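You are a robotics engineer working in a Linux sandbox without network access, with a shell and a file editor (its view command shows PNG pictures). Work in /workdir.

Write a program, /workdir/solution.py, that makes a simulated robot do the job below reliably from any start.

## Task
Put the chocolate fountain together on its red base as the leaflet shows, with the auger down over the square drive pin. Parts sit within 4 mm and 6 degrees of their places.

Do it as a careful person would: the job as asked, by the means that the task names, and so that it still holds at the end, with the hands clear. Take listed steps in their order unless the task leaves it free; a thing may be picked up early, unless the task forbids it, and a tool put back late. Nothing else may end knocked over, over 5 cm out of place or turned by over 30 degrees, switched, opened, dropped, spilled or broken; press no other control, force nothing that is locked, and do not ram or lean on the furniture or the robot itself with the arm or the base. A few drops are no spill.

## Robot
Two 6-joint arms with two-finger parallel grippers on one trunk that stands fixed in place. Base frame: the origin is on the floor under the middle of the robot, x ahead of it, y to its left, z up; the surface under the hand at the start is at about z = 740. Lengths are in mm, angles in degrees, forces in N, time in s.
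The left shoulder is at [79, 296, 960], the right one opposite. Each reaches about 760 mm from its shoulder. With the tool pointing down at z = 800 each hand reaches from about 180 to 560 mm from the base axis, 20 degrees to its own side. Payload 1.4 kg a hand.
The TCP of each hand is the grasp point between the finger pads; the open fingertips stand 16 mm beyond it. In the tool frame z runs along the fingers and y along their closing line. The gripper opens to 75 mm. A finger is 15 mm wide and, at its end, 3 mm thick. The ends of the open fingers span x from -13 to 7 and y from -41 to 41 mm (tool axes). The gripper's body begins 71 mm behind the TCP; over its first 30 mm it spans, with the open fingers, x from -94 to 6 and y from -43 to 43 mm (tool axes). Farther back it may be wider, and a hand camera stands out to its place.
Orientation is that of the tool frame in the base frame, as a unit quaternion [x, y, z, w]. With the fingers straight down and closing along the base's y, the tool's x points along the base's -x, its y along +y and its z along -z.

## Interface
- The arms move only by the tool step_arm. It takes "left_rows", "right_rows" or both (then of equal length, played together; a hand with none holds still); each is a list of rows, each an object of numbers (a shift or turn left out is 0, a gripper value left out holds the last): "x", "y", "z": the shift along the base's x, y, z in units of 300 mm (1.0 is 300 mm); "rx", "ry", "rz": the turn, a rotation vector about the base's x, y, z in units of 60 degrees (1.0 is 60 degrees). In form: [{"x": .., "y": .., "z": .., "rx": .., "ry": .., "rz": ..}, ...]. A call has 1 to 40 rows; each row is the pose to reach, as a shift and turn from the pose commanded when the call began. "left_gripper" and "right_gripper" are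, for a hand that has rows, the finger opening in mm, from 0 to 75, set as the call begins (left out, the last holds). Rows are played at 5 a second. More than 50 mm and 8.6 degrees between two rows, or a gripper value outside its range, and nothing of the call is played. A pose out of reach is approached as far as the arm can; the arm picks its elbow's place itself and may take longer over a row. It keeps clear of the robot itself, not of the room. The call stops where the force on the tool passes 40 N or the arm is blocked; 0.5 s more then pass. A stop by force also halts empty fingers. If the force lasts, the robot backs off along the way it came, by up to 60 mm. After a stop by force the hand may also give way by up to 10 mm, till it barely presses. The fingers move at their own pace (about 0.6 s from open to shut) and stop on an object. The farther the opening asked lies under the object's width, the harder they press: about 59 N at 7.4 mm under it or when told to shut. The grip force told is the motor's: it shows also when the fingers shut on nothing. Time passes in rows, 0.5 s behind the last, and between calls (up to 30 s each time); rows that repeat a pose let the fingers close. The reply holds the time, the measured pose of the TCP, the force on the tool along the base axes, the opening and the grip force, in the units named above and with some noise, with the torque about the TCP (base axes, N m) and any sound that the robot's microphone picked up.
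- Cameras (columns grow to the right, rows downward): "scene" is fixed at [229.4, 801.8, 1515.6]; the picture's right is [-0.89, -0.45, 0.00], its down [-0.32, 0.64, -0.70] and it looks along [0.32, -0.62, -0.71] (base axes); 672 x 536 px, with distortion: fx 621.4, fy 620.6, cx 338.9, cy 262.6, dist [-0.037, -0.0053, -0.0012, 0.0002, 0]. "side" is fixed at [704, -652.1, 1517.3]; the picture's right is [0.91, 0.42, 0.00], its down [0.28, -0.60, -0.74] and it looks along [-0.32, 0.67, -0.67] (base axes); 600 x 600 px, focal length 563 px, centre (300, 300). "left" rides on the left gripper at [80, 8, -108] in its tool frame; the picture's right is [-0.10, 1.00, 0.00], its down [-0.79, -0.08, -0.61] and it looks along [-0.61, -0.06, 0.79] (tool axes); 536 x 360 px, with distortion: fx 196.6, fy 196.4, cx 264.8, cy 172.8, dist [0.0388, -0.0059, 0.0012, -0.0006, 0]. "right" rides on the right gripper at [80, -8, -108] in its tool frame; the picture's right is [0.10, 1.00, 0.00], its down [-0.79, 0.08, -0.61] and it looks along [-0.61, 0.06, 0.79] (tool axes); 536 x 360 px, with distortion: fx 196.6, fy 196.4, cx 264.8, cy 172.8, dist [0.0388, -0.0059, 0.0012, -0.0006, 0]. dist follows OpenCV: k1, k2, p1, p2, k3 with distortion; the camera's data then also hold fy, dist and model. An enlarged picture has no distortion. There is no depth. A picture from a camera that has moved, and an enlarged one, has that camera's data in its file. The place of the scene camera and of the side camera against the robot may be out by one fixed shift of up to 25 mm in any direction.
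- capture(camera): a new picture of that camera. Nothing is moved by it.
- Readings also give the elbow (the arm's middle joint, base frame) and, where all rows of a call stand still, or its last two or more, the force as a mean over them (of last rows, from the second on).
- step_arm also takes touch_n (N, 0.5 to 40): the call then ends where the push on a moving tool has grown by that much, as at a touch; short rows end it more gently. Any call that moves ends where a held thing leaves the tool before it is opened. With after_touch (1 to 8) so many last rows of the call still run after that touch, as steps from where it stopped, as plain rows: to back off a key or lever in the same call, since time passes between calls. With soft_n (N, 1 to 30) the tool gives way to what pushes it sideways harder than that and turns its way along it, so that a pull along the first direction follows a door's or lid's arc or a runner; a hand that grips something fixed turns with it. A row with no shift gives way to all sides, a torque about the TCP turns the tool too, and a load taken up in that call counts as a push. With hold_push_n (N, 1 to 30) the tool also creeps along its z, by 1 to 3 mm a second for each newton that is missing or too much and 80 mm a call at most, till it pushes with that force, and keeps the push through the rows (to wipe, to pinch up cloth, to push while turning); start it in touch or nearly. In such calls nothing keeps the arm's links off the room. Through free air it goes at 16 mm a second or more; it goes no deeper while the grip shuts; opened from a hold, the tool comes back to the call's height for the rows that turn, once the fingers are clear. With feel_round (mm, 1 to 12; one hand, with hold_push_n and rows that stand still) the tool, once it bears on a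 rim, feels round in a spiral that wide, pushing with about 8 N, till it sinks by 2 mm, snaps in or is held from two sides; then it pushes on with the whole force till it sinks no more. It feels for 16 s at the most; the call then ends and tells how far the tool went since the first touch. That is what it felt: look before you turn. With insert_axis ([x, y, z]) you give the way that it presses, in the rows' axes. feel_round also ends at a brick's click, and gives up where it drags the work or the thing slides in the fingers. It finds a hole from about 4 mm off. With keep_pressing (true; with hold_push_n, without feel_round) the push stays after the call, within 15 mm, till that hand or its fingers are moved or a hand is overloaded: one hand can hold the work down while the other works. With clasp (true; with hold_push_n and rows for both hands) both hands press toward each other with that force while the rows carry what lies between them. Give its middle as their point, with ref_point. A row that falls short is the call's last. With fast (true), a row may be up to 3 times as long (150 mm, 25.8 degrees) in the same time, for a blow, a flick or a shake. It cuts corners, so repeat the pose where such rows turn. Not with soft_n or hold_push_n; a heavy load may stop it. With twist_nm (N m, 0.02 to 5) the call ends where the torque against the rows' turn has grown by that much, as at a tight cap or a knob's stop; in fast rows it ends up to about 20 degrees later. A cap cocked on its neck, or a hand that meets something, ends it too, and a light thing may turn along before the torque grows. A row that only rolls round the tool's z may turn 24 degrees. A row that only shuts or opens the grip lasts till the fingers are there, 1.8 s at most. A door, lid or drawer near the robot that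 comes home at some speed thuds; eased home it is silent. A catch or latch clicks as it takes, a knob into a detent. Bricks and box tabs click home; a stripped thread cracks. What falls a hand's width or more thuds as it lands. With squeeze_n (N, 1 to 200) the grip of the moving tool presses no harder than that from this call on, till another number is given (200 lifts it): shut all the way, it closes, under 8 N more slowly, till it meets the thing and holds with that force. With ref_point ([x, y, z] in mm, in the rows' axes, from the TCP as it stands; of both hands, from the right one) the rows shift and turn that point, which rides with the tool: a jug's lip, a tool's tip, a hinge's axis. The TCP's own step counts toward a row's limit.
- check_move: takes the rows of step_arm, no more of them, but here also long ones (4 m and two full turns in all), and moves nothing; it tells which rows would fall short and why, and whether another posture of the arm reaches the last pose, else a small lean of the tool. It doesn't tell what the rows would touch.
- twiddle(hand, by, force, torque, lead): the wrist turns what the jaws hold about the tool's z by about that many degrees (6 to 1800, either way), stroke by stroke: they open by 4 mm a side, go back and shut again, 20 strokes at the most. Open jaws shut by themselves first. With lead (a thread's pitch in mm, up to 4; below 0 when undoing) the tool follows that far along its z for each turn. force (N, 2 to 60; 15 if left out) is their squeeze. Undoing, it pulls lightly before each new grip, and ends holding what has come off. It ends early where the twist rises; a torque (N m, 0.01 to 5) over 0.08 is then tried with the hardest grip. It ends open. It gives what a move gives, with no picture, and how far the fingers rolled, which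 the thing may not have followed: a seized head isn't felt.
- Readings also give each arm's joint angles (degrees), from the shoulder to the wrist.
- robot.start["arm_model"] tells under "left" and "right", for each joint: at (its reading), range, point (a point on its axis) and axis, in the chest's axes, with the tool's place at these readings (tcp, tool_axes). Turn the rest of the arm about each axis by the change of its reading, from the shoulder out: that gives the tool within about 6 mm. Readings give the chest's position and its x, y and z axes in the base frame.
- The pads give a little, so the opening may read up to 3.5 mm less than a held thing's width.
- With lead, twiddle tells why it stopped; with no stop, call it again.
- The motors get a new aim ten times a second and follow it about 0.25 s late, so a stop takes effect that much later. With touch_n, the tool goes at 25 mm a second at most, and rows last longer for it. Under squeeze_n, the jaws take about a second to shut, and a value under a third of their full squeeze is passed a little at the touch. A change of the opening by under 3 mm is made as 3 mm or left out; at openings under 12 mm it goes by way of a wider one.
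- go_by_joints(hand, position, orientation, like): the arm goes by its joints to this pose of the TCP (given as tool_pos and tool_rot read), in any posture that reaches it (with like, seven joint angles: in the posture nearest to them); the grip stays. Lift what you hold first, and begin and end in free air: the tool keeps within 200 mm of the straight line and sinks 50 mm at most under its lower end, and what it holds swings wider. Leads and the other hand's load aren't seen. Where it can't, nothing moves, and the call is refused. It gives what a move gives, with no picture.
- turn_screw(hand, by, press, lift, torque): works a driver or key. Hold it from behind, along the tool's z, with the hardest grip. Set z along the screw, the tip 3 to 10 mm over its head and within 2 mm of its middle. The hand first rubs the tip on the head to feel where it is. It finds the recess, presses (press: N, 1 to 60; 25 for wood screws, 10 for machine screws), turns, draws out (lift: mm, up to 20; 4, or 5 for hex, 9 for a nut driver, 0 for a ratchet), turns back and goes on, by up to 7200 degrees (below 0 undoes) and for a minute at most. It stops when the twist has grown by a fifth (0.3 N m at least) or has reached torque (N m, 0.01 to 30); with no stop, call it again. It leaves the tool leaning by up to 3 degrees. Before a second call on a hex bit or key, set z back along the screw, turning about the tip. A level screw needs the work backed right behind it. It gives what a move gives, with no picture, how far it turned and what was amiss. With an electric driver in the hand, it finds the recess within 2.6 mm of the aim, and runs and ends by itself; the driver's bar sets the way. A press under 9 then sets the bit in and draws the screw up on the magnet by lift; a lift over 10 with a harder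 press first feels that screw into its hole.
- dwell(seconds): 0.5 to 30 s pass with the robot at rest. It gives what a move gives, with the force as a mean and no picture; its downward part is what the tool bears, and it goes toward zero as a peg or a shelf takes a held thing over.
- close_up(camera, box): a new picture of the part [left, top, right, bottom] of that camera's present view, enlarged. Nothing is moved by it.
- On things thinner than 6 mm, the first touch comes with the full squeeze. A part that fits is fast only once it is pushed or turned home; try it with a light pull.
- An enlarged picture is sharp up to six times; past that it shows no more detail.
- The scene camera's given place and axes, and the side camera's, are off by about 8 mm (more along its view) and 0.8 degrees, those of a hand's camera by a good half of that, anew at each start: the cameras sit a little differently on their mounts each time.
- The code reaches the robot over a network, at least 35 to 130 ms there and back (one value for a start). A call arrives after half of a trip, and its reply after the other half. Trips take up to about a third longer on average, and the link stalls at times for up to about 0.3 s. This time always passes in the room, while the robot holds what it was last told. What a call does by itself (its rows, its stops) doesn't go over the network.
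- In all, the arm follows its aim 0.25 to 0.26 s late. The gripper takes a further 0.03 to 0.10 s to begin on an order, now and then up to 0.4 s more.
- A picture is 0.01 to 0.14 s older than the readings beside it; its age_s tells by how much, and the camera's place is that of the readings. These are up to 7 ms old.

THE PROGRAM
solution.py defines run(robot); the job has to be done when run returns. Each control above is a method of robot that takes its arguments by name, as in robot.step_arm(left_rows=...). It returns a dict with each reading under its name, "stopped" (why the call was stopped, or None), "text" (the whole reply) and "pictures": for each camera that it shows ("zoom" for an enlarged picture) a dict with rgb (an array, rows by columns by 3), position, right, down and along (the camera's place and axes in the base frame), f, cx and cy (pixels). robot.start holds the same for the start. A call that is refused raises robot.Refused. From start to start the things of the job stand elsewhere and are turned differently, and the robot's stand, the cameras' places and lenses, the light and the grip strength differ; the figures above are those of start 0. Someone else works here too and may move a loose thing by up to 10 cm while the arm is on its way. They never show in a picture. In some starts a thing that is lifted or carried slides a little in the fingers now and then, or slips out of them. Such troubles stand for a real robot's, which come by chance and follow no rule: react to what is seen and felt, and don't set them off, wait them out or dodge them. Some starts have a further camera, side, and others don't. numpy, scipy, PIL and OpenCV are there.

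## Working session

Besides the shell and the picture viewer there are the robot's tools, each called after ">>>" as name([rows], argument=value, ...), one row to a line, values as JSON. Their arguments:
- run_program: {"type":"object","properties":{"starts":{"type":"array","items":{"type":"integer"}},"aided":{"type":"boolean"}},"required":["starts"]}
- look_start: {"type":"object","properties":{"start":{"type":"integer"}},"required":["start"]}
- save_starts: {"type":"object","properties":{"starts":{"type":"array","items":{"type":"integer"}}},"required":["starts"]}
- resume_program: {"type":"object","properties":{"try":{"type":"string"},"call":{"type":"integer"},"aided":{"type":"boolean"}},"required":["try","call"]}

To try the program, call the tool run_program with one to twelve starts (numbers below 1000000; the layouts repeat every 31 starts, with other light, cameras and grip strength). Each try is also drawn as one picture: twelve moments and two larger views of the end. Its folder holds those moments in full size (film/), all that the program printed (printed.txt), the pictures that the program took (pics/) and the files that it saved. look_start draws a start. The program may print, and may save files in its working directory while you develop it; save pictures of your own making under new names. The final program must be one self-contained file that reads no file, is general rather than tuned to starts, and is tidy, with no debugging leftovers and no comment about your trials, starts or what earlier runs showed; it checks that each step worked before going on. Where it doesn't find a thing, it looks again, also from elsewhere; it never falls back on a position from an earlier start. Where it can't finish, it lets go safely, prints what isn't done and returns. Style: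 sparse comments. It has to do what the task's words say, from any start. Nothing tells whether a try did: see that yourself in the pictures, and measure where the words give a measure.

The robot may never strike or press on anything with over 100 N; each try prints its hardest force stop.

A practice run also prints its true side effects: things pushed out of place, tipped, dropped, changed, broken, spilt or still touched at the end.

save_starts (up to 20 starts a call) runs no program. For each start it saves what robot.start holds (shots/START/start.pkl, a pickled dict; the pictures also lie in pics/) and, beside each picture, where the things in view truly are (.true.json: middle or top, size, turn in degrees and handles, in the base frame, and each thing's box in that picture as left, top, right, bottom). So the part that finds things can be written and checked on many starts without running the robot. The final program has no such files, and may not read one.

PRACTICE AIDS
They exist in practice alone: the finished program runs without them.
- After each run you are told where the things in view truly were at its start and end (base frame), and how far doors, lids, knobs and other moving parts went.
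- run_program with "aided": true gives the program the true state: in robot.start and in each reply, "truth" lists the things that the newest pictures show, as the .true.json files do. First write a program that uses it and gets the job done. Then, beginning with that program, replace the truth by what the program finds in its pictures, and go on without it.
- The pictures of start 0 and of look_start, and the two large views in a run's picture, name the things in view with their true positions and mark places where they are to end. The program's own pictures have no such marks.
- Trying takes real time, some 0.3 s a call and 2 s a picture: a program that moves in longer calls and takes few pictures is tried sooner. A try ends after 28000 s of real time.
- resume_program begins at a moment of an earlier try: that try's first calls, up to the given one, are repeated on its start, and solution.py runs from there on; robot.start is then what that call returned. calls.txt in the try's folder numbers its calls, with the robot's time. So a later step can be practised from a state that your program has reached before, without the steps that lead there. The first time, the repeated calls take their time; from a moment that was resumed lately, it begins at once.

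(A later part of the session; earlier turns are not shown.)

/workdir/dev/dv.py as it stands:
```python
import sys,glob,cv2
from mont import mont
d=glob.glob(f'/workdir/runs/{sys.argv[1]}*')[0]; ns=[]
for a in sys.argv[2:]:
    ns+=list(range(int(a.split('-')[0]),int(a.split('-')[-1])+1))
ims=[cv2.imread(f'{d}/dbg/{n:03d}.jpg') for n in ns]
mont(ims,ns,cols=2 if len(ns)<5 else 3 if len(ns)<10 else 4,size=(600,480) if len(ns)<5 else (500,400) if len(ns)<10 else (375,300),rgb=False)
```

```bash
cd /workdir/runs; grep -v " mv \|route" 016_start40/log.txt | cut -c1-210 | head -60; grep -n "TROUBLE\|DROP" 016_start40/log.txt | head
```

```text
  1 fingers left 0.92
  3 fingers right 0.93
  6 pic 0 scene x1.0 
  7 candidate scene leaflet [800. -40. 740.] [ 0.  0. 10.] 0.62 True
  7 pic 1 scene x2.1 le62/100/s2n18
  8 candidate scene leaflet [790.  60. 740.] [ 0.  0. 10.] 0.33 False
  8 pic 2 scene x2.2 !le33/100/s2n16
  9 candidate scene leaflet [ 810. -110.  740.] [ 0.  0. 10.] 0.52 False
  9 pic 3 scene x2.0 !le52/100/s1n17
 10 candidate scene bowl [335. 480. 740.] [ 0.  0. 10.] 0.56 True
 10 pic 4 scene x4.8 bo56/100/s2n18
 11 candidate scene large tier [ 410. -159.  740.] [ 0.  0. 10.] 0.48 True
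 11 pic 5 scene x4.7 lati48/100/s1n13
 12 candidate scene large tier [788. 321. 740.] [ 0.  0. 10.] 0.08 False
 12 pic 6 scene x6.0 !lati8/100/s1n9
 13 candidate scene large tier [551. 639. 740.] [ 0.  0. 10.] 0.17 False
 13 pic 7 scene x6.0 !lati17/100/s3n11
 14 candidate scene small tier [413. 582. 740.] [ 0.  0. 10.] 0.06 False
 14 pic 8 scene x6.0 !smti6/100/s1n7
 15 candidate scene small tier [551. 648. 740.] [ 0.  0. 10.] 0.19 False
 15 pic 9 scene x6.0 !smti19/100/s3n10
 16 candidate scene small tier [ 539. -111.  740.] [ 0.  0. 10.] 0.18 False
 16 pic 10 scene x5.8 !smti18/100/s2n10
 17 candidate scene peg block [503. 450. 740.] [ 0.  0. 10.] 0.82 True
 17 pic 11 scene x5.2 au82/100/s1n16
 18 candidate scene long tube [ 353. -198.  740.] [ 0.  0. 10.] 0.16 False
 18 pic 12 scene x4.4 !lotu16/100/s2n10
 19 candidate scene long tube [482. 543. 740.] [ 0.  0. 10.] 0.76 True
 19 pic 13 scene x6.0 lotu76/100/s1n13
 20 candidate scene short tube [512. 591. 740.] [ 0.  0. 10.] 0.24 False
 20 pic 14 scene x6.0 !shtu24/100/s2n7
 21 candidate scene short tube [ 536. -111.  740.] [ 0.  0. 10.] 0.27 False
 21 pic 15 scene x5.5 !shtu27/100/s2n10
 22 candidate scene short tube [422. 759. 740.] [ 0.  0. 10.] 0.14 False
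 22 pic 16 scene x5.9 !shtu14/100/s0n9
 23 candidate scene crown [596. 588. 740.] [ 0.  0. 10.] 0.08 False
 23 pic 17 scene x6.0 !cr8/100/s1n7
 24 candidate scene crown [554. 660. 740.] [ 0.  0. 10.] 0.07 False
 24 pic 18 scene x6.0 !cr7/100/s2n6
 25 candidate scene crown [563. 543. 740.] [ 0.  0. 10.] 0.09 False
 25 pic 19 scene x6.0 !cr9/100/s1n7
 27 pic 20 side x1.0 le75/78/s1n14 bo54/68/s2n3 !lati16/72/s2n2 au80/94/s0n1 lotu64/96/s0n1
 28 candidate side small tier [545. 645. 740.] [ 0.  0. 10.] 0.08 False
 28 pic 21 side x6.0 !smti8/100/s1n7
 29 candidate side small tier [542.  18. 740.] [ 0.  0. 10.] 0.16 False
 29 pic 22 side x6.0 !smti16/100/s2n7
 30 candidate side small tier [839. 753. 740.] [ 0.  0. 10.] 0.11 False
 30 pic 23 side x6.0 !smti11/100/s1n8
 31 candidate side short tube [506. -21. 740.] [ 0.  0. 10.] 0.12 False
 31 pic 24 side x6.0 !shtu12/100/s1n8
 32 candidate side short tube [506. 588. 740.] [ 0.  0. 10.] 0.24 False
 32 pic 25 side x6.0 !shtu24/100/s1n7
 33 candidate side short tube [398. 588. 740.] [ 0.  0. 10.] 0.18 False
 33 pic 26 side x6.0 !shtu18/100/s1n8
 34 candidate side crown [548.  18. 740.] [ 0.  0. 10.] 0.62 True
 34 pic 27 side x6.0 cr62/100/s2n9
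 37 pic 28 scene x6.0 lati47/89/s1n8
 37 pic 29 side x6.0 !lati20/72/s3n9
 39 pic 30 scene x1.0 le76/59/s1n3 bo47/73/s1n0 !lati30/89/s0n0 au79/62/s0n0 lotu59/93/s0n0
 40 candidate scene small tier [401. 582. 740.] [ 0.  0. 10.] 0.08 False
760:363 TROUBLE not found: large tier 
841:419 DROP bowl row 1 21
842:419 TROUBLE the bowl was dropped on purpose 
1046:576 DROP auger row 4 18
1047:576 TROUBLE the auger was dropped on purpose 
1192:703 TROUBLE the auger is not seen in the left hand 
1212:723 TROUBLE the auger is not seen in the left hand 
1235:746 TROUBLE the auger is not seen in the left hand 
1252:763 TROUBLE the auger is not seen in the left hand 
1274:786 TROUBLE the auger is not seen in the left hand 
```

View /workdir/runs/016_start40/film.png

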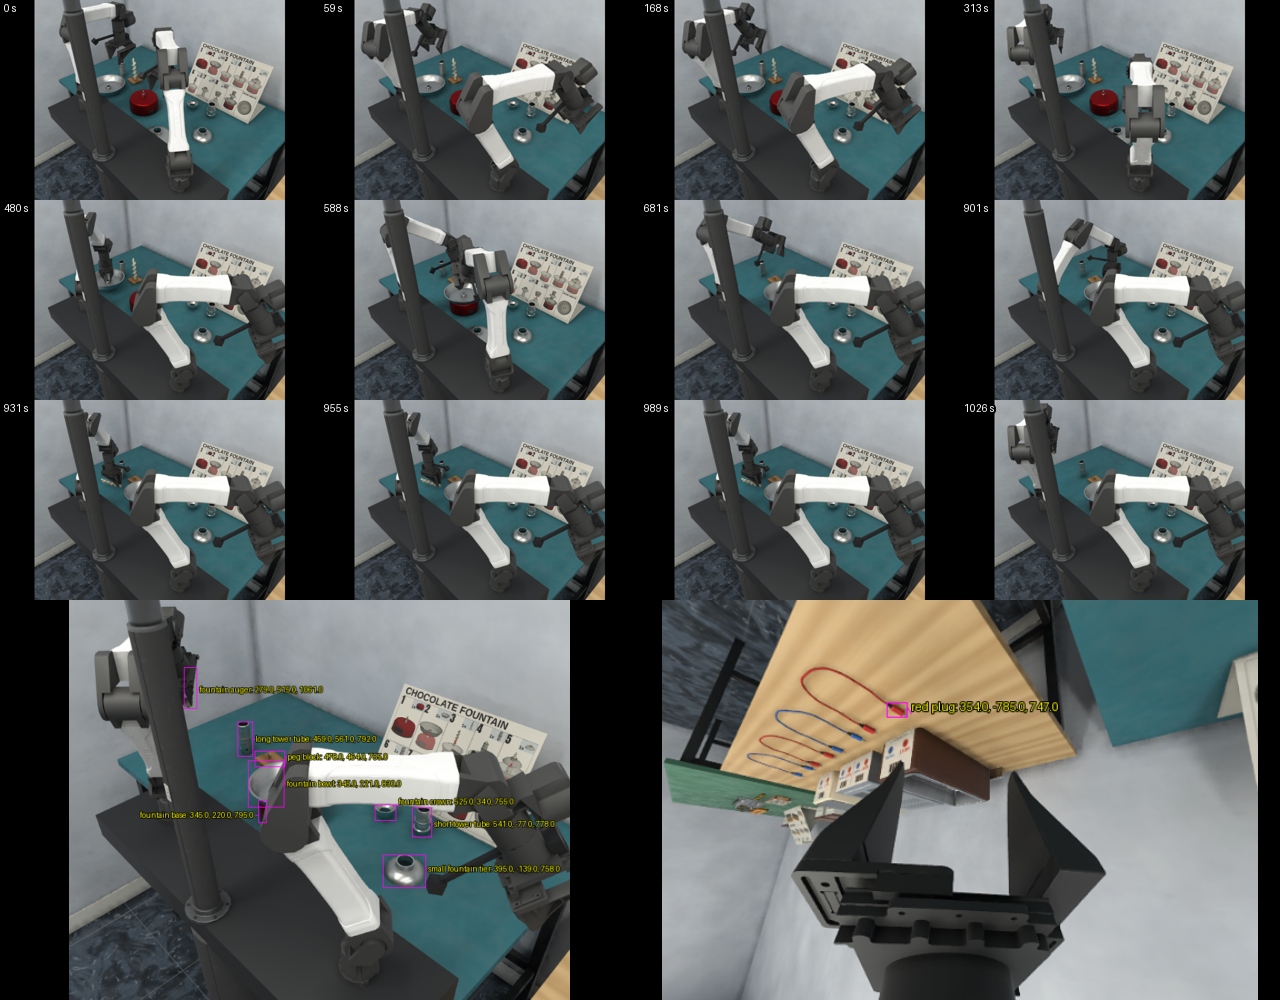

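```bash
cd /workdir/runs; grep -v " mv " 016_start40/log.txt | awk '$1>=39 && $1<=420' | grep -v "False$\|^... pic [0-9]* [a-z]* x[0-9.]* ![a-z]*[0-9]*/100/[a-z0-9]*$\|fallen" | cut -c1-230 | head -90
```

```text
 39 pic 30 scene x1.0 le76/59/s1n3 bo47/73/s1n0 !lati30/89/s0n0 au79/62/s0n0 lotu59/93/s0n0
 50 pic 40 side x1.0 le76/77/s1n4 bo55/68/s0n1 !lati14/72/s2n1 au80/94/s0n0 lotu67/96/s0n0
 57 candidate side crown [542.  18. 740.] [ 0.  0. 10.] 0.64 True
 57 pic 47 side x6.0 cr64/100/s2n9
 60 pic 48 scene x6.0 lati47/89/s1n6
 60 pic 49 side x6.0 !lati19/72/s4n7
 60  route l 5 gap 66 slack 16
 61  route r 5 gap 66 slack 16
 64 pic 50 scene x1.0 le61/51/s1n2 bo57/85/s1n0 !lati26/95/s0n0 au78/98/s0n0 lotu56/95/s0n0 !pebl61/39/s1n1
 68 candidate scene short tube [548. -96. 740.] [ 0.  0. 10.] 0.72 True
 68 pic 54 scene x5.6 shtu72/100/s2n14
 74 pic 58 scene x6.0 lati45/95/s1n6
 74 WIDER short tube (np.float64(0.17), np.float64(1.1)) 0.54
 74 pic 59 side x6.0 !lati43/100/s5n9 shtu54/62/s3n11
 76 pic 60 side x1.0 le75/83/s1n3 bo56/66/s0n0 !lati18/100/s0n1 au76/100/s0n0 lotu69/96/s0n0 shtu65/65/s0n0 !pebl78/61/s1n1
 80 candidate side crown [539.  18. 740.] [ 0.  0. 10.] 0.73 True
 80 pic 64 side x6.0 cr73/100/s3n11
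 83 pic 65 scene x6.0 lati45/95/s1n5
 83 pic 66 side x6.0 !lati42/100/s6n8 shtu51/60/s2n4
 83  route l 11 gap 66 slack 14
 84  route r 11 gap 66 slack 14
 87 pic 67 scene x1.0 le88/70/s1n2 bo64/81/s1n0 !lati26/95/s0n0 au80/31/s0n0 lotu57/95/s0n0
 93 pic 71 scene x6.0 lati44/95/s1n5
 93 pic 72 side x6.0 !lati18/38/s3n5
 95 pic 73 side x1.0 le76/83/s1n2 bo54/65/s0n0 !lati20/39/s0n0 au76/63/s0n0 lotu67/97/s0n0
 98  route r 6 gap 66 slack 14
 99  route l 19 gap 66 slack 14
102 pic 77 left x1.0 !bo88/26/s1n13 au80/100/s1n13 le85/35/s2n8 !lati19/100/s1n2 lotu49/86/s1n3 pebl80/95/s1n4 shtu52/86/s1n1 cr52/74/s0n0
103 candidate left base [347. 219. 740.] [ 0.  0. 10.] 0.71 True
103 pic 78 left x2.4 ba71/100/s2n13
104 candidate left small tier [248.   0. 740.] [ 0.  0. 10.] 0.54 True
104 pic 79 left x3.6 smti54/100/s3n13
109 pic 82 scene x6.0 lati46/91/s1n5
109 pic 83 side x6.0 !lati9/62/s3n5 shtu75/33/s1n3
112 pic 84 scene x1.0 le81/61/s1n2 bo66/74/s0n0 !lati28/91/s0n0 lotu49/89/s0n0 !shtu19/21/s0n0
112 pic 85 side x1.0 le76/77/s1n2 bo59/62/s0n0 !lati9/62/s0n0 lotu56/83/s0n0 !shtu73/35/s0n0 !cr69/27/s0n0
112 STATE found cpu 49 auger [ 0.6 -1.9  0.2] yaw -92.2; base [ 2.2 -1.8  0. ]; bowl [ 0.7 -1.1  0. ]; crown [ 7.3 -0.6  0. ]; large tier [ 147.4 -152.3   -0. ]; leaflet [710 -38 740] yaw 2.6; long tube [ 0.6 -1.7 -0. ]; peg block
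112  route l 14 gap 67 slack 14
113  route r 21 gap 66 slack 10
116 pic 86 right x1.0 !lati40/89/s1n12 ba76/100/s1n11 le68/49/s2n8 smti44/100/s1n4 bo67/64/s0n1 au62/90/s0n0 shtu67/100/s2n2 lotu52/100/s0n0 !pebl63/78/s0n0 cr62/100/s1n0
120 pic 87 scene x6.0 
120 pic 88 side x6.0 !lati11/100/s5n5 shtu71/60/s2n3
120 pic 89 right x3.8 !lati48/85/s6n10
120 STATE calibrated cpu 52 auger [ 1.2 -0.5  0.2] yaw -92.2; base [ 2.8  0.3 -0. ]; bowl [1.2 0.2 0. ]; crown [ 7.5  0.4 -0. ]; leaflet [710 -37 740] yaw 2.6; long tube [ 1.1 -0.4 -0. ]; peg block [ 1.4 -0.7  0. ] yaw -4.5; short
122 pic 90 scene x1.0 le85/86/s1n2 ba71/69/s2n2 bo66/76/s0n0 au78/100/s0n0 !smti26/71/s1n1 lotu56/95/s0n0 !shtu27/91/s0n0 pebl73/93/s1n1
125 sites [(array([ 370., -470.]), 0.017), (array([ 785., -255.]), 0.01), (array([ 410., -185.]), 0.01), (array([ 545., -130.]), 0.009), (array([480., 430.]), 0.008)]
133 pic 96 scene x6.0 !shtu43/91/s10n8
133 pic 97 side x6.0 shtu67/100/s4n4 cr73/100/s3n5
133 pic 98 right x6.0 shtu77/100/s5n12 cr83/26/s2n4
137 WIDER small tier (np.float64(0.6), np.float64(6.2)) 0.59
137 pic 99 scene x6.0 smti59/71/s3n13
137 pic 100 side x6.0 ba59/26/s3n5 smti74/36/s4n6
137 WIDER small tier (np.float64(0.52), np.float64(6.3)) 0.53
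137 pic 101 right x5.2 smti53/100/s4n15
139 pic 102 side x1.0 le79/97/s1n2 bo62/58/s0n0 ba69/68/s1n0 au76/100/s0n0 !smti60/33/s0n0 lotu64/96/s0n0 shtu67/100/s0n0 pebl83/93/s0n0 cr67/100/s0n0
142 sites [(array([ 395., -145.]), 0.098), (array([ 335., -470.]), 0.016), (array([ 800., -245.]), 0.015), (array([ 840., -430.]), 0.013), (array([ 725., -475.]), 0.01)]
146 pic 110 right x1.0 ba73/100/s0n1 le63/49/s1n2 smti42/100/s0n1 bo65/64/s0n1 au57/90/s0n0 shtu68/100/s0n1 lotu48/98/s0n0 !pebl61/78/s0n0 cr68/100/s0n0
149 sites [(array([ 400., -135.]), 0.053), (array([235., -60.]), 0.016), (array([505.,  20.]), 0.012), (array([490., 430.]), 0.011), (array([280., 135.]), 0.005)]
151  route r 21 gap 43 slack 10
154 pic 116 scene x1.0 le81/62/s1n1 bo66/78/s0n0 au78/73/s0n0 lotu56/95/s0n0 !shtu31/17/s0n0
157 sites [(array([ 390., -140.]), 0.072), (array([ 375., -470.]), 0.017)]
161 pic 126 side x1.0 le75/72/s1n1 bo63/58/s0n0 !ba84/23/s1n0 au78/95/s0n0 lotu65/96/s0n0 shtu71/44/s0n0 !pebl76/35/s0n0 !cr67/29/s0n0
164 sites [(array([ 380., -170.]), 0.054), (array([ 335., -470.]), 0.017), (array([ 800., -245.]), 0.014), (array([ 840., -430.]), 0.013), (array([ 720., -475.]), 0.01)]
166  route r 16 gap 64 slack 10
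169 pic 133 right x1.0 ba79/100/s2n6 le84/32/s1n4 smti36/100/s1n3 bo62/100/s1n2 au58/100/s1n1 shtu72/100/s0n1 lotu55/100/s0n0 !pebl70/96/s0n0
172 sites [(array([ 400., -140.]), 0.084), (array([230., -50.]), 0.018), (array([510.,   0.]), 0.014), (array([460., 445.]), 0.013), (array([ 805., -425.]), 0.011)]
174  route l 5 gap 66 slack 16
175  route r 11 gap 66 slack 11
178 WIDER short tube (np.float64(0.33), np.float64(0.2)) 0.73
178 pic 142 scene x1.0 le71/48/s1n1 ba86/27/s1n0 bo64/78/s0n0 au78/100/s0n0 lotu57/95/s0n0 shtu73/75/s1n5 pebl67/74/s1n0
181 sites [(array([ 390., -145.]), 0.073), (array([ 375., -470.]), 0.017), (array([455., 475.]), 0.004)]
185 pic 152 side x1.0 le75/81/s1n1 bo63/58/s0n0 ba85/32/s1n0 au77/100/s0n0 lotu68/96/s0n0 shtu51/62/s1n0 pebl79/88/s0n0 cr73/99/s0n0
188 sites [(array([ 395., -145.]), 0.098), (array([ 340., -475.]), 0.017), (array([ 800., -245.]), 0.014), (array([ 840., -430.]), 0.013), (array([ 720., -475.]), 0.01)]
190  route l 11 gap 66 slack 14
191  route r 11 gap 67 slack 14
194 pic 162 scene x1.0 le89/67/s1n1 ba82/24/s0n0 bo66/78/s0n0 au79/46/s0n0 lotu57/95/s0n0
197 sites [(array([ 390., -145.]), 0.075), (array([ 795., -255.]), 0.01)]
201 pic 172 side x1.0 le75/81/s1n1 bo61/58/s0n0 ba82/32/s0n0 au78/80/s0n0 lotu67/96/s0n0 !pebl79/35/s0n0
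204 sites [(array([ 385., -175.]), 0.026), (array([ 340., -470.]), 0.017), (array([ 800., -245.]), 0.014), (array([ 840., -430.]), 0.013), (array([ 720., -475.]), 0.01)]
208  route r 6 gap 66 slack 14
209  route l 19 gap 66 slack 14
212 pic 182 left x1.0 ba73/83/s1n7 bo87/24/s1n5 au76/100/s1n3 le82/32/s3n2 smti47/95/s2n3 lotu51/66/s0n1 pebl71/94/s1n2 shtu53/73/s1n1 cr65/64/s0n0
215 sites [(array([ 405., -145.]), 0.08), (array([770., 175.]), 0.01), (array([535.,  65.]), 0.009), (array([300.,  35.]), 0.007), (array([620., 165.]), 0.006)]
217  route l 14 gap 65 slack 15
218  route r 17 gap 66 slack 15
221 pic 187 right x1.0 ba80/100/s0n6 le79/59/s5n7 smti42/100/s2n3 bo60/100/s2n2 au58/87/s0n1 shtu62/87/s1n1 lotu52/100/s0n0 cr60/100/s0n0 pebl77/96/s0n0
223 candidate right large tier [356. 333. 740.] [ 0.  0. 10.] None None
223 pic 189 right x5.3 
224 sites [(array([ 395., -140.]), 0.059), (array([455., 440.]), 0.011), (array([505.,  15.]), 0.01), (array([ 800., -410.]), 0.007), (array([305.,  -5.]), 0.006)]
226  route r 17 gap 67 slack 16
```

```bash
cd /workdir/runs; awk '$1>=660 && $1<=725' 016_start40/log.txt | grep -v "False$" | cut -c1-190 | head -70
```

```text
660 pic 438 left x4.9 !au8/100/s2n6
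660 sites [(array([510., 340.]), 0.049), (array([480., 460.]), 0.048)]
662 fallen [510. 340. 740.] 0.29 [474.1 376.5 753.2] [ 6.2 -7.9  0. ]
662 candidate left auger [474.1 376.5 753.2] [ 6.2 -7.9  0. ] 0.84 True
662 pic 439 left x2.8 au84/100/s2n13
665 pic 440 scene x1.0 le80/61/s1n0 !lati27/91/s0n0 lotu61/80/s0n0 !shtu25/25/s0n0
665 pic 441 side x1.0 bo81/19/s0n0 le75/72/s1n0 !ba78/20/s0n0 !lati13/54/s0n0 lotu65/78/s0n0 shtu69/46/s0n0 !pebl81/41/s0n0 !cr72/40/s0n0
665 STATE found cpu 441 auger [ 4.2  2.1 18. ] yaw -143.5; base [4.  3.3 0.3]; bowl [3.6 2.  0.3]; crown [7.1 1.5 0. ]; large tier [ 151.1 -149.8   -0.1]; leaflet [-15.5   1.1  -0.3] yaw 2.5
665 ===== auger None
665 relay? auger -11.8 -2.5 left True
665  route l 14 gap 37 slack 18
666  mv l 14r [ 170.5    6.  -141.1] err [-1.2 -1.  -2.4] [ 0.3  0.4 -0. ] F [ 5  1 -1] st [ 1.3 -0.   2.1] op 74.5
670 pic 442 left x1.0 bo72/44/s2n10 au73/100/s1n5 ba54/53/s2n3 pebl84/68/s2n3 !lati34/54/s2n1
670 pic 443 scene x1.0 le79/61/s1n0 !lati29/91/s0n0 lotu60/100/s0n0 !shtu27/25/s0n0
670 pic 444 side x1.0 bo86/19/s0n0 le76/72/s1n0 !ba68/20/s0n0 lotu63/100/s0n0 shtu67/46/s0n0 !pebl80/41/s0n0 !cr69/40/s0n0
674 pic 445 scene x6.0 lati45/91/s2n3
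674 pic 446 side x6.0 !lati12/54/s7n1 shtu71/42/s0n1
674 pic 447 left x6.1 !lati19/54/s3n6
675  mv l 5r [0. 0. 0.] err [ 0.1 -0.7  0.5] [-0.2  0.  -0. ] F [ 0  1 -1] st [ 2.  -0.1  1.7] op 36.5
677 pic 448 left x2.7 au83/100/s1n11
678  mv l 3r [ -1.    5.1 -40.6] err [ 2.9 -0.2  3.5] [ 0.4 -0.5 -0.2] F [ 5  0 -1] st [-0.6 -0.3 -1.8] op 36.5
680 pic 449 left x2.5 au83/100/s3n11
681  mv l 2r [ -1.9   2.5 -20.5] err [ 1.5 -0.1  3.2] [-0.2 -0.3  0.1] F [0 0 0] st [-0.8 -0.4 -4.2] op 36.5
682  mv l 1r [-1.5  0.1 -3.2] err [-0.1 -0.5 -1.3] [ 0.   0.1 -0.1] F [ 4  1 -1] st [-0.7  0.  -2.8] op 36.5
683  mv l 1r [ -0.3   1.4 -11.1] err [-0.4  0.3  1.7] [-0.1 -0.1  0.1] F [0 0 0] st [-0.3 -0.3 -4.5] op 36.5
684  mv l 1r [ 0.4 -0.3 -1.7] err [-1.5  0.  -2.8] [-0.1  0.3  0. ] F [-1  0  0] st [ 1.3 -0.3 -1.7] op 36.5
685  mv l 1r [ 1.5 -0.   2.8] err [ 0.8  0.2 -0.8] [ 0.2 -0.2 -0.1] F [-3 -1  1] st [ 0.5 -0.6 -0.9] op 36.5
687 pic 450 left x2.3 au80/69/s1n11
688  mv l 1r [-0.9 -0.7  0. ] err [ 1.5 -0.2 -0. ] [ 0.1 -0.2 -0. ] F [-1  0  1] st [-0.7 -0.9 -1. ] op 36.5
689  mv l 1r [-1.5  0.2  0. ] err [-1.4 -0.4 -1.7] [-0.2  0.5  0. ] F [ 2  0 -1] st [ 0.7 -0.5  0.8] op 36.5
690  mv l 1r [1.4 0.4 2.4] err [-0.5  0.  -0.6] [0.1 0.1 0.1] F [-1  0  0] st [ 1.2 -0.5  1.3] op 36.5
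690 grip miss [ 0.3 -0.4  0.6]
691  mv l 5r [0. 0. 0.] err [ 0.1  0.4 -0.5] [-0.3 -0.3 -0. ] F [ 1  0 -1] st [ 1.1 -0.9  1.8] op 15.2
691 inhand [ 9.5  0.  11.5] tilt [86.3 -0. ] spin -111.4
692    TRUE auger [513.0, 316.0, 762.0] [745.0, 779.0] tilt 90 yaw -143.0
692  mv l 2r [ 0.1 -0.  12. ] err [-1.  -0.3 -1.9] [-0.   0.3 -0.1] F [2 0 0] st [ 2.1 -0.6  3.7] op 15.2
693    TRUE auger [514.0, 316.0, 773.0] [755.0, 790.0] tilt 90 yaw -143.0
693  mv l 2r [ 1.1  0.2 12. ] err [-0.8 -0.5 -1. ] [-0.1  0.4 -0.1] F [0 0 0] st [ 3.  -0.1  4.6] op 15.2
694    TRUE auger [516.0, 317.0, 785.0] [768.0, 802.0] tilt 90 yaw -144.0
694  mv l 2r [ 1.   0.5 11.9] err [1.  0.1 0.2] [ 0.2 -0.4 -0.1] F [2 0 0] st [ 1.9 -0.2  4.5] op 15.2
695    TRUE auger [516.0, 317.0, 787.0] [770.0, 804.0] tilt 90 yaw -144.0
696 pic 451 left x2.1 !au84/42/s1n17 !ba33/22/s1n6
697    TRUE auger [516.0, 317.0, 789.0] [771.0, 806.0] tilt 90 yaw -144.0
697  mv l 1r [ 0. -0.  2.] err [ 0.5 -0.2 -0.5] [ 0.1 -0.2 -0. ] F [ 0 -1  0] st [ 1.4 -0.6  3.3] op 15.2
699 pic 452 left x1.7 !au83/42/s0n19 !ba34/30/s2n6
700    TRUE auger [516.0, 317.0, 791.0] [773.0, 808.0] tilt 90 yaw -144.0
700  mv l 1r [ 0. -0.  2.] err [-0.3 -1.  -0.3] [-0.   0.1 -0.1] F [-2 -1 -1] st [ 2.  -0.   3.8] op 15.2
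702 pic 453 left x1.6 !au82/42/s0n22 !ba33/30/s2n6
703  mv l 1r [ 0. -0.  2.] err [-0.8 -0.1 -0.2] [-0.1  0.2 -0. ] F [ 0  2 -1] st [ 3.  -0.8  3.8] op 15.2
703 TROUBLE the auger is not seen in the left hand 
706 pic 454 scene x1.0 le80/61/s1n0 !lati30/91/s0n0 lotu60/100/s0n0 !shtu29/25/s0n0
706 pic 455 side x1.0 bo82/19/s0n0 le75/72/s1n0 !ba66/20/s0n0 lotu63/100/s0n0 shtu72/46/s0n0 !pebl83/41/s0n0 !cr70/40/s0n0
706 ===== auger left
706 set down auger [338.9 419.5 753.2] [-2.6  9.7  0. ] -1.7
706  route l 33 gap 33 slack 28
707    TRUE auger [321.0, 487.0, 794.0] [776.0, 812.0] tilt 90 yaw 15.0
707  mv l 33r [-141.9   57.2   -1.4] err [ 3.  -0.9  5.1] [ 0.1  0.3 -0.1] F [-1  0  0] st [-0.1  0.1 -1.4] op 15.2
711 pic 456 left x1.0 !au64/42/s0n17 pebl87/100/s2n9 lotu66/82/s1n4
711 pic 457 scene x1.0 le79/61/s1n0 !lati26/91/s0n0 au68/86/s0n12 lotu58/40/s0n0 !shtu27/25/s0n0
711 pic 458 side x1.0 bo75/19/s0n0 le76/72/s1n0 !ba80/20/s0n0 au66/65/s0n1 lotu71/51/s0n0 shtu70/47/s0n0 !pebl84/41/s0n0 !cr67/40/s0n0
714 pic 459 scene x6.0 lati44/91/s2n3
714 pic 460 side x6.0 !lati9/54/s6n1 shtu71/42/s0n1
716 pic 461 left x2.2 !au80/40/s1n16 pebl59/36/s2n3
717  mv l 1r [ 0. -0.  2.] err [-1.6 -1.3 -1.8] [-0.2  0.1 -0. ] F [-1  0 -1] st [0.7 0.1 1.1] op 15.2
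719 pic 462 left x1.7 !au79/39/s1n20 pebl75/61/s1n4 lotu60/43/s2n4
720  mv l 1r [ 0. -0.  2.] err [-2.2 -1.9 -2.1] [-0.   0.2 -0. ] F [0 0 0] st [1.4 0.7 3. ] op 15.2
722 pic 463 left x1.6 !au76/39/s0n23 pebl75/61/s1n4 lotu57/49/s2n4
723    TRUE auger [320.0, 487.0, 796.0] [778.0, 814.0] tilt 90 yaw 15.0
723  mv l 1r [ 0. -0.  2.] err [-1.1 -1.1  0.1] [-0.1  0.  -0. ] F [ 0 -1 -2] st [1.1 0.2 2.8] op 15.2
723 TROUBLE the auger is not seen in the left hand 
```

```bash
cd /workdir/runs; grep -B12 "not seen in the" 016_start51/log.txt 016_start57/log.txt -h | cut -c1-170; grep -n "STATE\|TROUBLE\|=====" 016_start51/log.txt | cut -c1-60 | tail -30
```

```text
551    TRUE large tier [407.0, 267.0, 876.0] [841.0, 912.0] tilt 11 yaw 8.0
551  mv l 1r [-0.  -0.   9.7] err [-1.1  0.5 -8.7] [0.1 1.5 0.1] F [-3  0  1] st [1.7 4.7 0. ] op 42.5
555 pic 190 left x1.7 !lati15/83/s2n11 lotu52/37/s4n8 le63/24/s2n3
555 pic 191 scene x4.5 bo87/50/s2n3 !lati20/61/s2n10 !au13/49/s1n6
555 pic 192 side x6.0 bo70/48/s3n4 !au24/27/s2n5 !lati17/54/s3n9 pebl73/16/s1n1
555   off [12.8 -2.1  3.6] rot [-0.  -2.   0.2] sd [1.07, 0.67, 0.77] misfit 4.82
557 pic 193 left x1.7 !lati23/81/s4n13 lotu56/34/s1n6 le64/24/s1n2
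558  mv l 1r [-0. -0.  2.] err [-1.3  0.1 -0.5] [0.  0.4 0. ] F [-1  0  0] st [2.3 4.4 1.3] op 42.5
560 pic 194 left x1.4 !au33/19/s2n5 !lati35/83/s3n19 lotu55/37/s2n5 le68/27/s1n2
561  mv l 1r [-0. -0.  2.] err [-0.6  0.6 -0.6] [-0.1  0.3  0. ] F [ 0 -1 -3] st [2.3 3.8 2.7] op 42.5
563 pic 195 left x1.2 au38/19/s2n5 !lati40/81/s2n22 lotu59/37/s1n4 le71/29/s1n2
564  mv l 1r [-0. -0.  2.] err [-2.  -0.2 -0.7] [-0.   0.2  0. ] F [ 0  0 -1] st [3.8 4.3 4.5] op 42.5
564 TROUBLE the large tier is not seen in the left hand 
--
921  mv r 2r [ 3.3  2.8 11.8] err [ 1.6 -0.6  1.5] [ 0.  -0.  -0.4] F [ 5  3 -3] st [2.4 3.3 6.9] op 41.8
922    TRUE crown [586.0, -29.0, 791.0] [749.0, 833.0] tilt 75 yaw 173.0
922  mv r 2r [-1.6  0.6 11.9] err [ 0.2  1.1 -1.3] [ 0.  -0.1  0.2] F [ 1  1 -1] st [2.2 2.2 8.2] op 41.8
923    TRUE crown [585.0, -30.0, 803.0] [761.0, 845.0] tilt 75 yaw 173.0
923  mv r 2r [-0.1 -1.1 11.9] err [-0.8  0.  -0.5] [-0.   0.1  0.3] F [ 0  0 -1] st [3.  2.2 8.8] op 41.8
925 pic 340 right x3.0 !cr46/84/s0n18 pebl79/36/s1n5
926    TRUE crown [585.0, -30.0, 806.0] [764.0, 848.0] tilt 75 yaw 173.0
926  mv r 1r [0. 0. 2.] err [-0.5  0.5  0.7] [ 0.   0.  -0.1] F [-4 -3  0] st [3.3 1.8 8.1] op 41.8
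928 pic 341 right x2.3 !cr42/84/s0n21 pebl84/33/s0n2
929  mv r 1r [0. 0. 2.] err [ 0.1  0.3 -0.6] [ 0.1 -0.  -0.1] F [ 0  1 -1] st [2.7 1.6 8. ] op 41.8
931 pic 342 right x1.9 ba63/21/s1n3 !cr41/84/s0n23 !pebl85/32/s0n1
932  mv r 1r [0. 0. 2.] err [-0.5 -0.4 -1. ] [-0.   0.  -0.1] F [-1  0 -1] st [2.9 2.2 9.1] op 41.8
932 TROUBLE the crown is not seen in the right hand 
647:444 TROUBLE the large tier was dropped on purpose 
656:454 STATE found cpu 136 auger [ 4.1 -4.2  0.1] yaw 101.4
657:454 ===== large tier None
689:482 ===== large tier left
833:564 TROUBLE the large tier is not seen in the left hand 
867:578 ===== large tier left
999:651 STATE large tier cpu 171 auger [ 4.1 -4.5  0.2] yaw 
1002:654 ===== short tube None
1040:686 ===== short tube left
1044:687 TROUBLE the short tube slipped out of the left hand
1068:702 STATE found cpu 187 auger [ 4.1 -4.8  0.2] yaw 102.
1069:702 ===== short tube None
1146:757 ===== short tube None
1179:785 ===== short tube right
1282:842 STATE short tube cpu 233 auger [ 3.1 -6.9  0.3] yaw
1285:845 ===== small tier None
1319:874 ===== small tier left
1326:876 TROUBLE the small tier was dropped on purpose 
1337:888 STATE found cpu 243 auger [ 2.9 -7.1  0.3] yaw 101.
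1338:888 ===== small tier None
1371:916 ===== small tier left
1376:917 TROUBLE the small tier slipped out of the left hand
1387:929 STATE found cpu 251 auger [ 2.9 -7.2  0.3] yaw 101.
1388:929 ===== small tier None
1421:958 ===== small tier left
1517:1013 STATE small tier cpu 268 auger [ 2.  -7.8  0.3] ya
1520:1016 ===== crown None
1555:1045 ===== crown left
1626:1092 ===== crown None
1679:1140 STATE crown cpu 302 auger [ 1.9 -8.3  0.3] yaw 101
```

```bash
cd /workdir/runs; awk '$1>=500 && $1<=575' 016_start51/log.txt | grep -v "False$" | cut -c1-180 | head -150 | grep -v " mv " | head -75;  awk '$1>=1080' 016_start51/log.txt | grep -v " mv " | cut -c1-200
```

```text
500    TRUE large tier [397.0, 270.0, 976.0] [956.0, 996.0] tilt 0 yaw 14.0
500   off [ -1.3   0.3 103.2] rot [ 0.1 -0.1 -0. ] sd [0.58, 0.6, 0.54] lag -0.9
501    TRUE large tier [396.0, 267.0, 964.0] [943.0, 984.0] tilt 0 yaw 14.0
501   off [-2.3 -1.9 90.8] rot [ 0.1  0.  -0.3] sd [0.64, 0.66, 0.61] lag -1.1
502    TRUE large tier [398.0, 267.0, 952.0] [932.0, 973.0] tilt 0 yaw 14.0
502   off [-1.  -0.2 79.4] rot [-0.   0.1 -0.1] sd [0.7, 0.71, 0.66] lag -0.3
503    TRUE large tier [397.0, 268.0, 942.0] [922.0, 962.0] tilt 0 yaw 14.0
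503   off [-1.   0.  68.9] rot [-0.1 -0.1  0.4] sd [0.75, 0.76, 0.71] lag -0.3
504    TRUE large tier [398.0, 268.0, 935.0] [915.0, 956.0] tilt 0 yaw 14.0
504   off [-1.2 -1.2 62.6] rot [ 0.   0.  -0.2] sd [0.79, 0.8, 0.76] lag -0.4
505    TRUE large tier [398.0, 268.0, 933.0] [913.0, 953.0] tilt 0 yaw 14.0
505   off [-0.2  0.4 59.7] rot [-0.  -0.1 -0.1] sd [0.82, 0.83, 0.79] lag 0.5
506    TRUE large tier [397.0, 268.0, 930.0] [909.0, 950.0] tilt 0 yaw 14.0
506   off [-1.8  0.3 56.7] rot [ 0.1  0.  -0. ] sd [0.85, 0.86, 0.82] lag -0.1
507    TRUE large tier [398.0, 268.0, 928.0] [908.0, 948.0] tilt 0 yaw 14.0
507   off [-0.7 -0.2 55. ] rot [ 0.1  0.  -0. ] sd [0.87, 0.88, 0.84] lag 0.7
508    TRUE large tier [398.0, 268.0, 925.0] [905.0, 945.0] tilt 0 yaw 14.0
508   off [-0.6  0.1 52.2] rot [ 0.1  0.1 -0. ] sd [0.9, 0.91, 0.87] lag 0.3
512 pic 178 left x1.9 lati77/97/s1n17
512 pic 179 scene x5.5 lati65/66/s2n14 au66/33/s1n7
512 pic 180 side x6.0 bo74/64/s3n5 lati84/78/s2n10 lotu70/46/s0n6
512   off [ 0.2  0.  51.2] rot [0.3 0.  0.1] sd [0.19, 0.25, 0.16] misfit 25.58
513    TRUE large tier [397.0, 268.0, 921.0] [901.0, 942.0] tilt 0 yaw 14.0
513   off [-1.3 -0.3 48.5] rot [-0.1  0.  -0. ] sd [0.3, 0.34, 0.28] lag -2.0
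514    TRUE large tier [397.0, 268.0, 918.0] [897.0, 939.0] tilt 0 yaw 14.0
514   off [-1.3 -0.5 44.9] rot [-0.1  0.  -0. ] sd [0.37, 0.4, 0.36] lag -2.3
515    TRUE large tier [398.0, 268.0, 916.0] [895.0, 937.0] tilt 0 yaw 14.0
515   off [-0.5 -0.2 42.9] rot [-0.1  0.  -0. ] sd [0.42, 0.44, 0.4] lag -1.4
516    TRUE large tier [397.0, 269.0, 913.0] [893.0, 934.0] tilt 0 yaw 14.0
516   off [-1.   0.3 40.3] rot [-0.2  0.   0.1] sd [0.47, 0.49, 0.46] lag -1.2
517    TRUE large tier [397.0, 269.0, 911.0] [891.0, 931.0] tilt 0 yaw 14.0
517   off [-1.7 -0.2 37.8] rot [0.4 0.  0.1] sd [0.52, 0.54, 0.51] lag -1.0
518    TRUE large tier [397.0, 268.0, 908.0] [888.0, 929.0] tilt 1 yaw 14.0
518   off [-1.3 -0.4 35.3] rot [-0.3 -0.1  0.1] sd [0.57, 0.59, 0.56] lag -0.7
519    TRUE large tier [397.0, 269.0, 896.0] [875.0, 916.0] tilt 0 yaw 14.0
519   off [-0.7 -0.  22.7] rot [-0.2  0.1  0.1] sd [0.63, 0.65, 0.62] lag -1.2
520    TRUE large tier [397.0, 269.0, 887.0] [866.0, 907.0] tilt 0 yaw 14.0
520   off [-1.2  0.1 13.6] rot [ 0.1 -0.1 -0.2] sd [0.69, 0.7, 0.67] lag -1.0
521    TRUE large tier [398.0, 269.0, 880.0] [859.0, 900.0] tilt 0 yaw 14.0
521   off [-0.8 -0.1  6.8] rot [ 0.1  0.2 -0.2] sd [0.73, 0.74, 0.72] lag -2.1
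522    TRUE long tube [398.0, 269.0, 867.0] [814.0, 920.0] tilt 2 yaw 99.0
522    TRUE large tier [399.0, 269.0, 878.0] [857.0, 899.0] tilt 0 yaw 14.0
522   off [ 0.9 -0.6  5.2] rot [-0.2 -0.1  0.1] sd [0.77, 0.77, 0.75] lag -0.6
523    TRUE large tier [398.0, 269.0, 876.0] [855.0, 896.0] tilt 0 yaw 14.0
523   off [-0.3 -0.2  2.6] rot [-0.2  0.   0.1] sd [0.8, 0.81, 0.78] lag -0.6
524    TRUE large tier [399.0, 269.0, 874.0] [854.0, 894.0] tilt 0 yaw 14.0
524   off [0.2 0.3 1. ] rot [0.2 0.  0.3] sd [0.83, 0.83, 0.81] lag 0.4
525   off [ 2.1 -0.2  1. ] rot [ 0.  -0.5 -0.3] sd [0.86, 0.86, 0.84] lag 2.8
526   off [ 2.4 -1.2  0.8] rot [-0.1 -1.  -0.1] sd [0.88, 0.89, 0.86] lag 4.6
531 pic 181 left x1.9 lati76/79/s2n17 shtu77/24/s0n4
531 pic 182 scene x4.5 bo89/52/s1n4 lati75/61/s2n12 au67/43/s1n7 lotu85/18/s4n6
531 pic 183 side x6.0 bo71/61/s3n4 lati62/57/s1n8
531   off [ 2.3 -0.4  0.4] rot [ 0.4  0.8 -0.1] sd [0.17, 0.22, 0.16] misfit 1.06
532    TRUE auger [399.0, 268.0, 905.0] [832.0, 978.0] tilt 2 yaw 101.0
533    TRUE auger [401.0, 268.0, 905.0] [832.0, 979.0] tilt 4 yaw 101.0
534    TRUE auger [403.0, 268.0, 905.0] [831.0, 979.0] tilt 5 yaw 101.0
539 WIDER large tier (np.float64(0.4), np.float64(4.5)) 0.78
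539 pic 184 left x1.9 lati78/69/s1n22 !lotu84/17/s5n9
539 pic 185 scene x4.5 bo89/52/s1n3 lati73/61/s2n11 !au16/43/s2n5 !lotu27/22/s4n5
539 pic 186 side x6.0 bo71/55/s3n4 lati66/57/s1n8 pebl67/16/s1n1
539   off [ 3.9 -1.1  1.3] rot [0.8 4.3 0.3] sd [0.17, 0.22, 0.16] misfit 2.60
540    TRUE auger [405.0, 268.0, 905.0] [831.0, 980.0] tilt 7 yaw 101.0
547 WIDER large tier (np.float64(0.26), np.float64(3.1)) 0.75
547 pic 187 left x1.8 lati75/85/s1n22 lotu62/25/s2n9 le87/18/s2n4
547 pic 188 scene x4.5 bo89/51/s1n3 lati76/61/s2n10 !au14/45/s2n5 !lotu12/23/s1n3
547 pic 189 side x6.0 bo76/48/s3n4 lati65/54/s1n7 pebl71/16/s1n1
547   off [ 4.9 -1.4  1.7] rot [1.  6.2 0.6] sd [0.16, 0.2, 0.15] misfit 3.49
548    TRUE auger [408.0, 268.0, 906.0] [831.0, 980.0] tilt 9 yaw 101.0
550    TRUE auger [411.0, 267.0, 906.0] [832.0, 981.0] tilt 12 yaw 101.0
551    TRUE auger [409.0, 266.0, 906.0] [832.0, 981.0] tilt 10 yaw 101.0
551    TRUE long tube [404.0, 267.0, 869.0] [812.0, 925.0] tilt 10 yaw 98.0
551    TRUE large tier [407.0, 267.0, 876.0] [841.0, 912.0] tilt 11 yaw 8.0
555 pic 190 left x1.7 !lati15/83/s2n11 lotu52/37/s4n8 le63/24/s2n3
555 pic 191 scene x4.5 bo87/50/s2n3 !lati20/61/s2n10 !au13/49/s1n6
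555 pic 192 side x6.0 bo70/48/s3n4 !au24/27/s2n5 !lati17/54/s3n9 pebl73/16/s1n1
1081 pic 371 left x3.5 !smti80/35/s1n17 cr73/100/s0n17
1081 pic 372 scene x5.2 bo93/17/s1n2 lati83/28/s1n6 smti79/70/s1n10 cr78/55/s1n12
1081 pic 373 right x3.7 lati73/20/s1n5 smti86/80/s1n8 cr83/52/s1n7
1081 pic 374 side x6.0 lati80/48/s1n3 smti79/68/s1n5 cr79/28/s1n4
1081   off [0.7 0.2 0.3] rot [ 0.   0.2 -0.1] sd [0.23, 0.29, 0.14] misfit 0.33
1082    TRUE crown [399.0, 269.0, 984.0] [967.0, 1002.0] tilt 3 yaw 85.0
1089 pic 375 left x3.3 !smti82/37/s1n15 cr87/100/s2n21
1089 pic 376 scene x5.2 bo93/17/s1n2 lati83/28/s1n6 smti78/68/s1n10 cr87/94/s1n13
1089 pic 377 right x3.6 lati75/19/s0n4 smti86/81/s1n8 cr79/100/s1n8
1089 pic 378 side x6.0 lati81/48/s1n3 smti77/68/s1n5 cr72/63/s1n5
1089   off [1.1 0.2 0.2] rot [-1.8 -1.8 -0.1] sd [0.23, 0.28, 0.14] misfit 1.08
1092 pic 379 scene x1.0 bo86/71/s0n0 ba60/49/s0n0 le74/100/s1n0 lati79/53/s0n0 smti64/68/s0n0 pebl79/100/s0n0 cr69/94/s0n0
1092 pic 380 side x1.0 le66/100/s2n0 bo75/48/s0n0 ba73/37/s1n0 lati79/69/s0n0 smti80/68/s0n0 !pebl76/43/s0n0 cr75/63/s0n0
1092 ===== crown None
1097 pic 381 left x3.4 !smti84/35/s0n14 cr87/99/s0n16
1097 pic 382 scene x5.3 bo93/17/s1n2 lati84/28/s1n5 smti79/68/s1n9 cr88/94/s0n9
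1097 pic 383 right x3.7 lati74/19/s0n4 smti86/81/s1n7 cr80/100/s1n6
1097 pic 384 side x6.0 lati81/48/s1n3 smti78/68/s1n5 cr73/63/s1n4
1097   off [1.2 0.2 0.2] rot [-1.8 -1.8 -0.1] sd [0.21, 0.26, 0.11] misfit 1.10
1097  route r 28 gap 57 slack 12
1098  route l 1 gap 55 slack 26
1103 pic 385 left x1.0 smti62/46/s2n3 cr78/99/s2n4 le71/78/s2n5
1103 pic 386 scene x1.0 bo86/71/s0n0 ba63/49/s0n0 le74/100/s1n0 lati79/53/s0n0 smti61/68/s0n0 pebl81/100/s0n0 cr66/93/s0n0
1103 pic 387 side x1.0 le62/90/s2n0 bo78/60/s0n0 ba68/56/s1n0 lati81/64/s0n0 smti81/82/s0n0 !pebl77/35/s0n0 cr69/100/s0n0
1105 pic 388 left x3.6 smti83/35/s1n10 cr88/99/s1n11
1108 pic 389 left x3.3 smti75/37/s1n12 cr87/100/s0n12
1112 pic 390 left x3.5 smti77/35/s1n11 cr82/100/s0n12 le91/16/s4n5
1114 grip miss [0.7 0.3 0.2]
1115 inhand [15.8  0.  22.8] tilt [44.8  0. ] spin 45.0
1115  route r 28 gap 45 slack 11
1118 pic 391 right x1.0 bo90/33/s0n8 lati74/66/s0n3 smti86/81/s1n3 cr58/59/s1n4
1123 pic 392 left x3.1 !smti76/41/s1n16 cr76/100/s2n20
1123 pic 393 scene x5.3 bo93/17/s1n2 lati83/28/s1n6 smti81/63/s1n10 cr79/58/s2n12
1123 pic 394 right x3.7 lati76/20/s1n6 smti86/80/s1n9 cr81/58/s1n8
1123 pic 395 side x6.0 lati80/48/s1n3 smti80/69/s1n5 cr78/31/s1n5
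1123   off [1.1 0.6 0.3] rot [-1.7 -1.6  0.1] sd [0.23, 0.29, 0.15] misfit 1.01
1127    TRUE short tube [398.0, 268.0, 943.0] [905.0, 981.0] tilt 0 yaw 49.0
1127    TRUE small tier [398.0, 269.0, 947.0] [929.0, 966.0] tilt 0 yaw 146.0
1127    TRUE crown [398.0, 269.0, 985.0] [969.0, 1001.0] tilt 1 yaw 85.0
1132 pic 396 left x3.5 !smti79/34/s1n16 cr71/100/s0n18
1132 pic 397 scene x5.3 bo92/17/s1n2 lati85/28/s1n6 smti79/70/s1n10 cr77/58/s1n11
1132 pic 398 right x3.7 lati70/19/s1n4 smti86/81/s1n8 cr79/55/s1n7
1132 pic 399 side x6.0 lati79/48/s1n3 smti78/70/s1n5 cr77/31/s1n4
1132   off [-0.7  0.8  0.6] rot [0.3 0.5 0. ] sd [0.23, 0.28, 0.14] misfit 0.39
1133    TRUE crown [399.0, 270.0, 984.0] [967.0, 1002.0] tilt 3 yaw 85.0
1140 pic 400 left x3.4 !smti82/40/s2n15 cr87/100/s2n21
1140 pic 401 scene x5.2 bo92/17/s1n2 lati82/28/s2n6 smti78/69/s2n10 cr87/94/s1n13
1140 pic 402 right x3.6 lati76/20/s1n4 smti86/81/s1n8 cr78/100/s1n8
1140 pic 403 side x6.0 lati80/48/s0n3 smti78/69/s1n5 cr73/67/s1n5
1140   off [0.9 1.  0.2] rot [-1.7 -1.7  0.1] sd [0.22, 0.28, 0.14] misfit 1.03
1140 STATE crown cpu 302 auger [ 1.9 -8.3  0.3] yaw 101.6; base [ 2.5 -6.2 -0.1]; bowl [ 2.1 -8.3  0. ]; crown [ 1.9 -8.9  2. ]; large tier [ 2.5 -8.5 -0. ]; leaflet [-26.1 -17.8  -1.9] yaw -0.5; long
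1140  route l 12 gap 46 slack 15
1141  route r 28 gap 61 slack 12
1142 END cpu 304
```

```bash
cd /workdir/dev; python3 dv.py 016_start57 337-342
```

```text
(no output)
```

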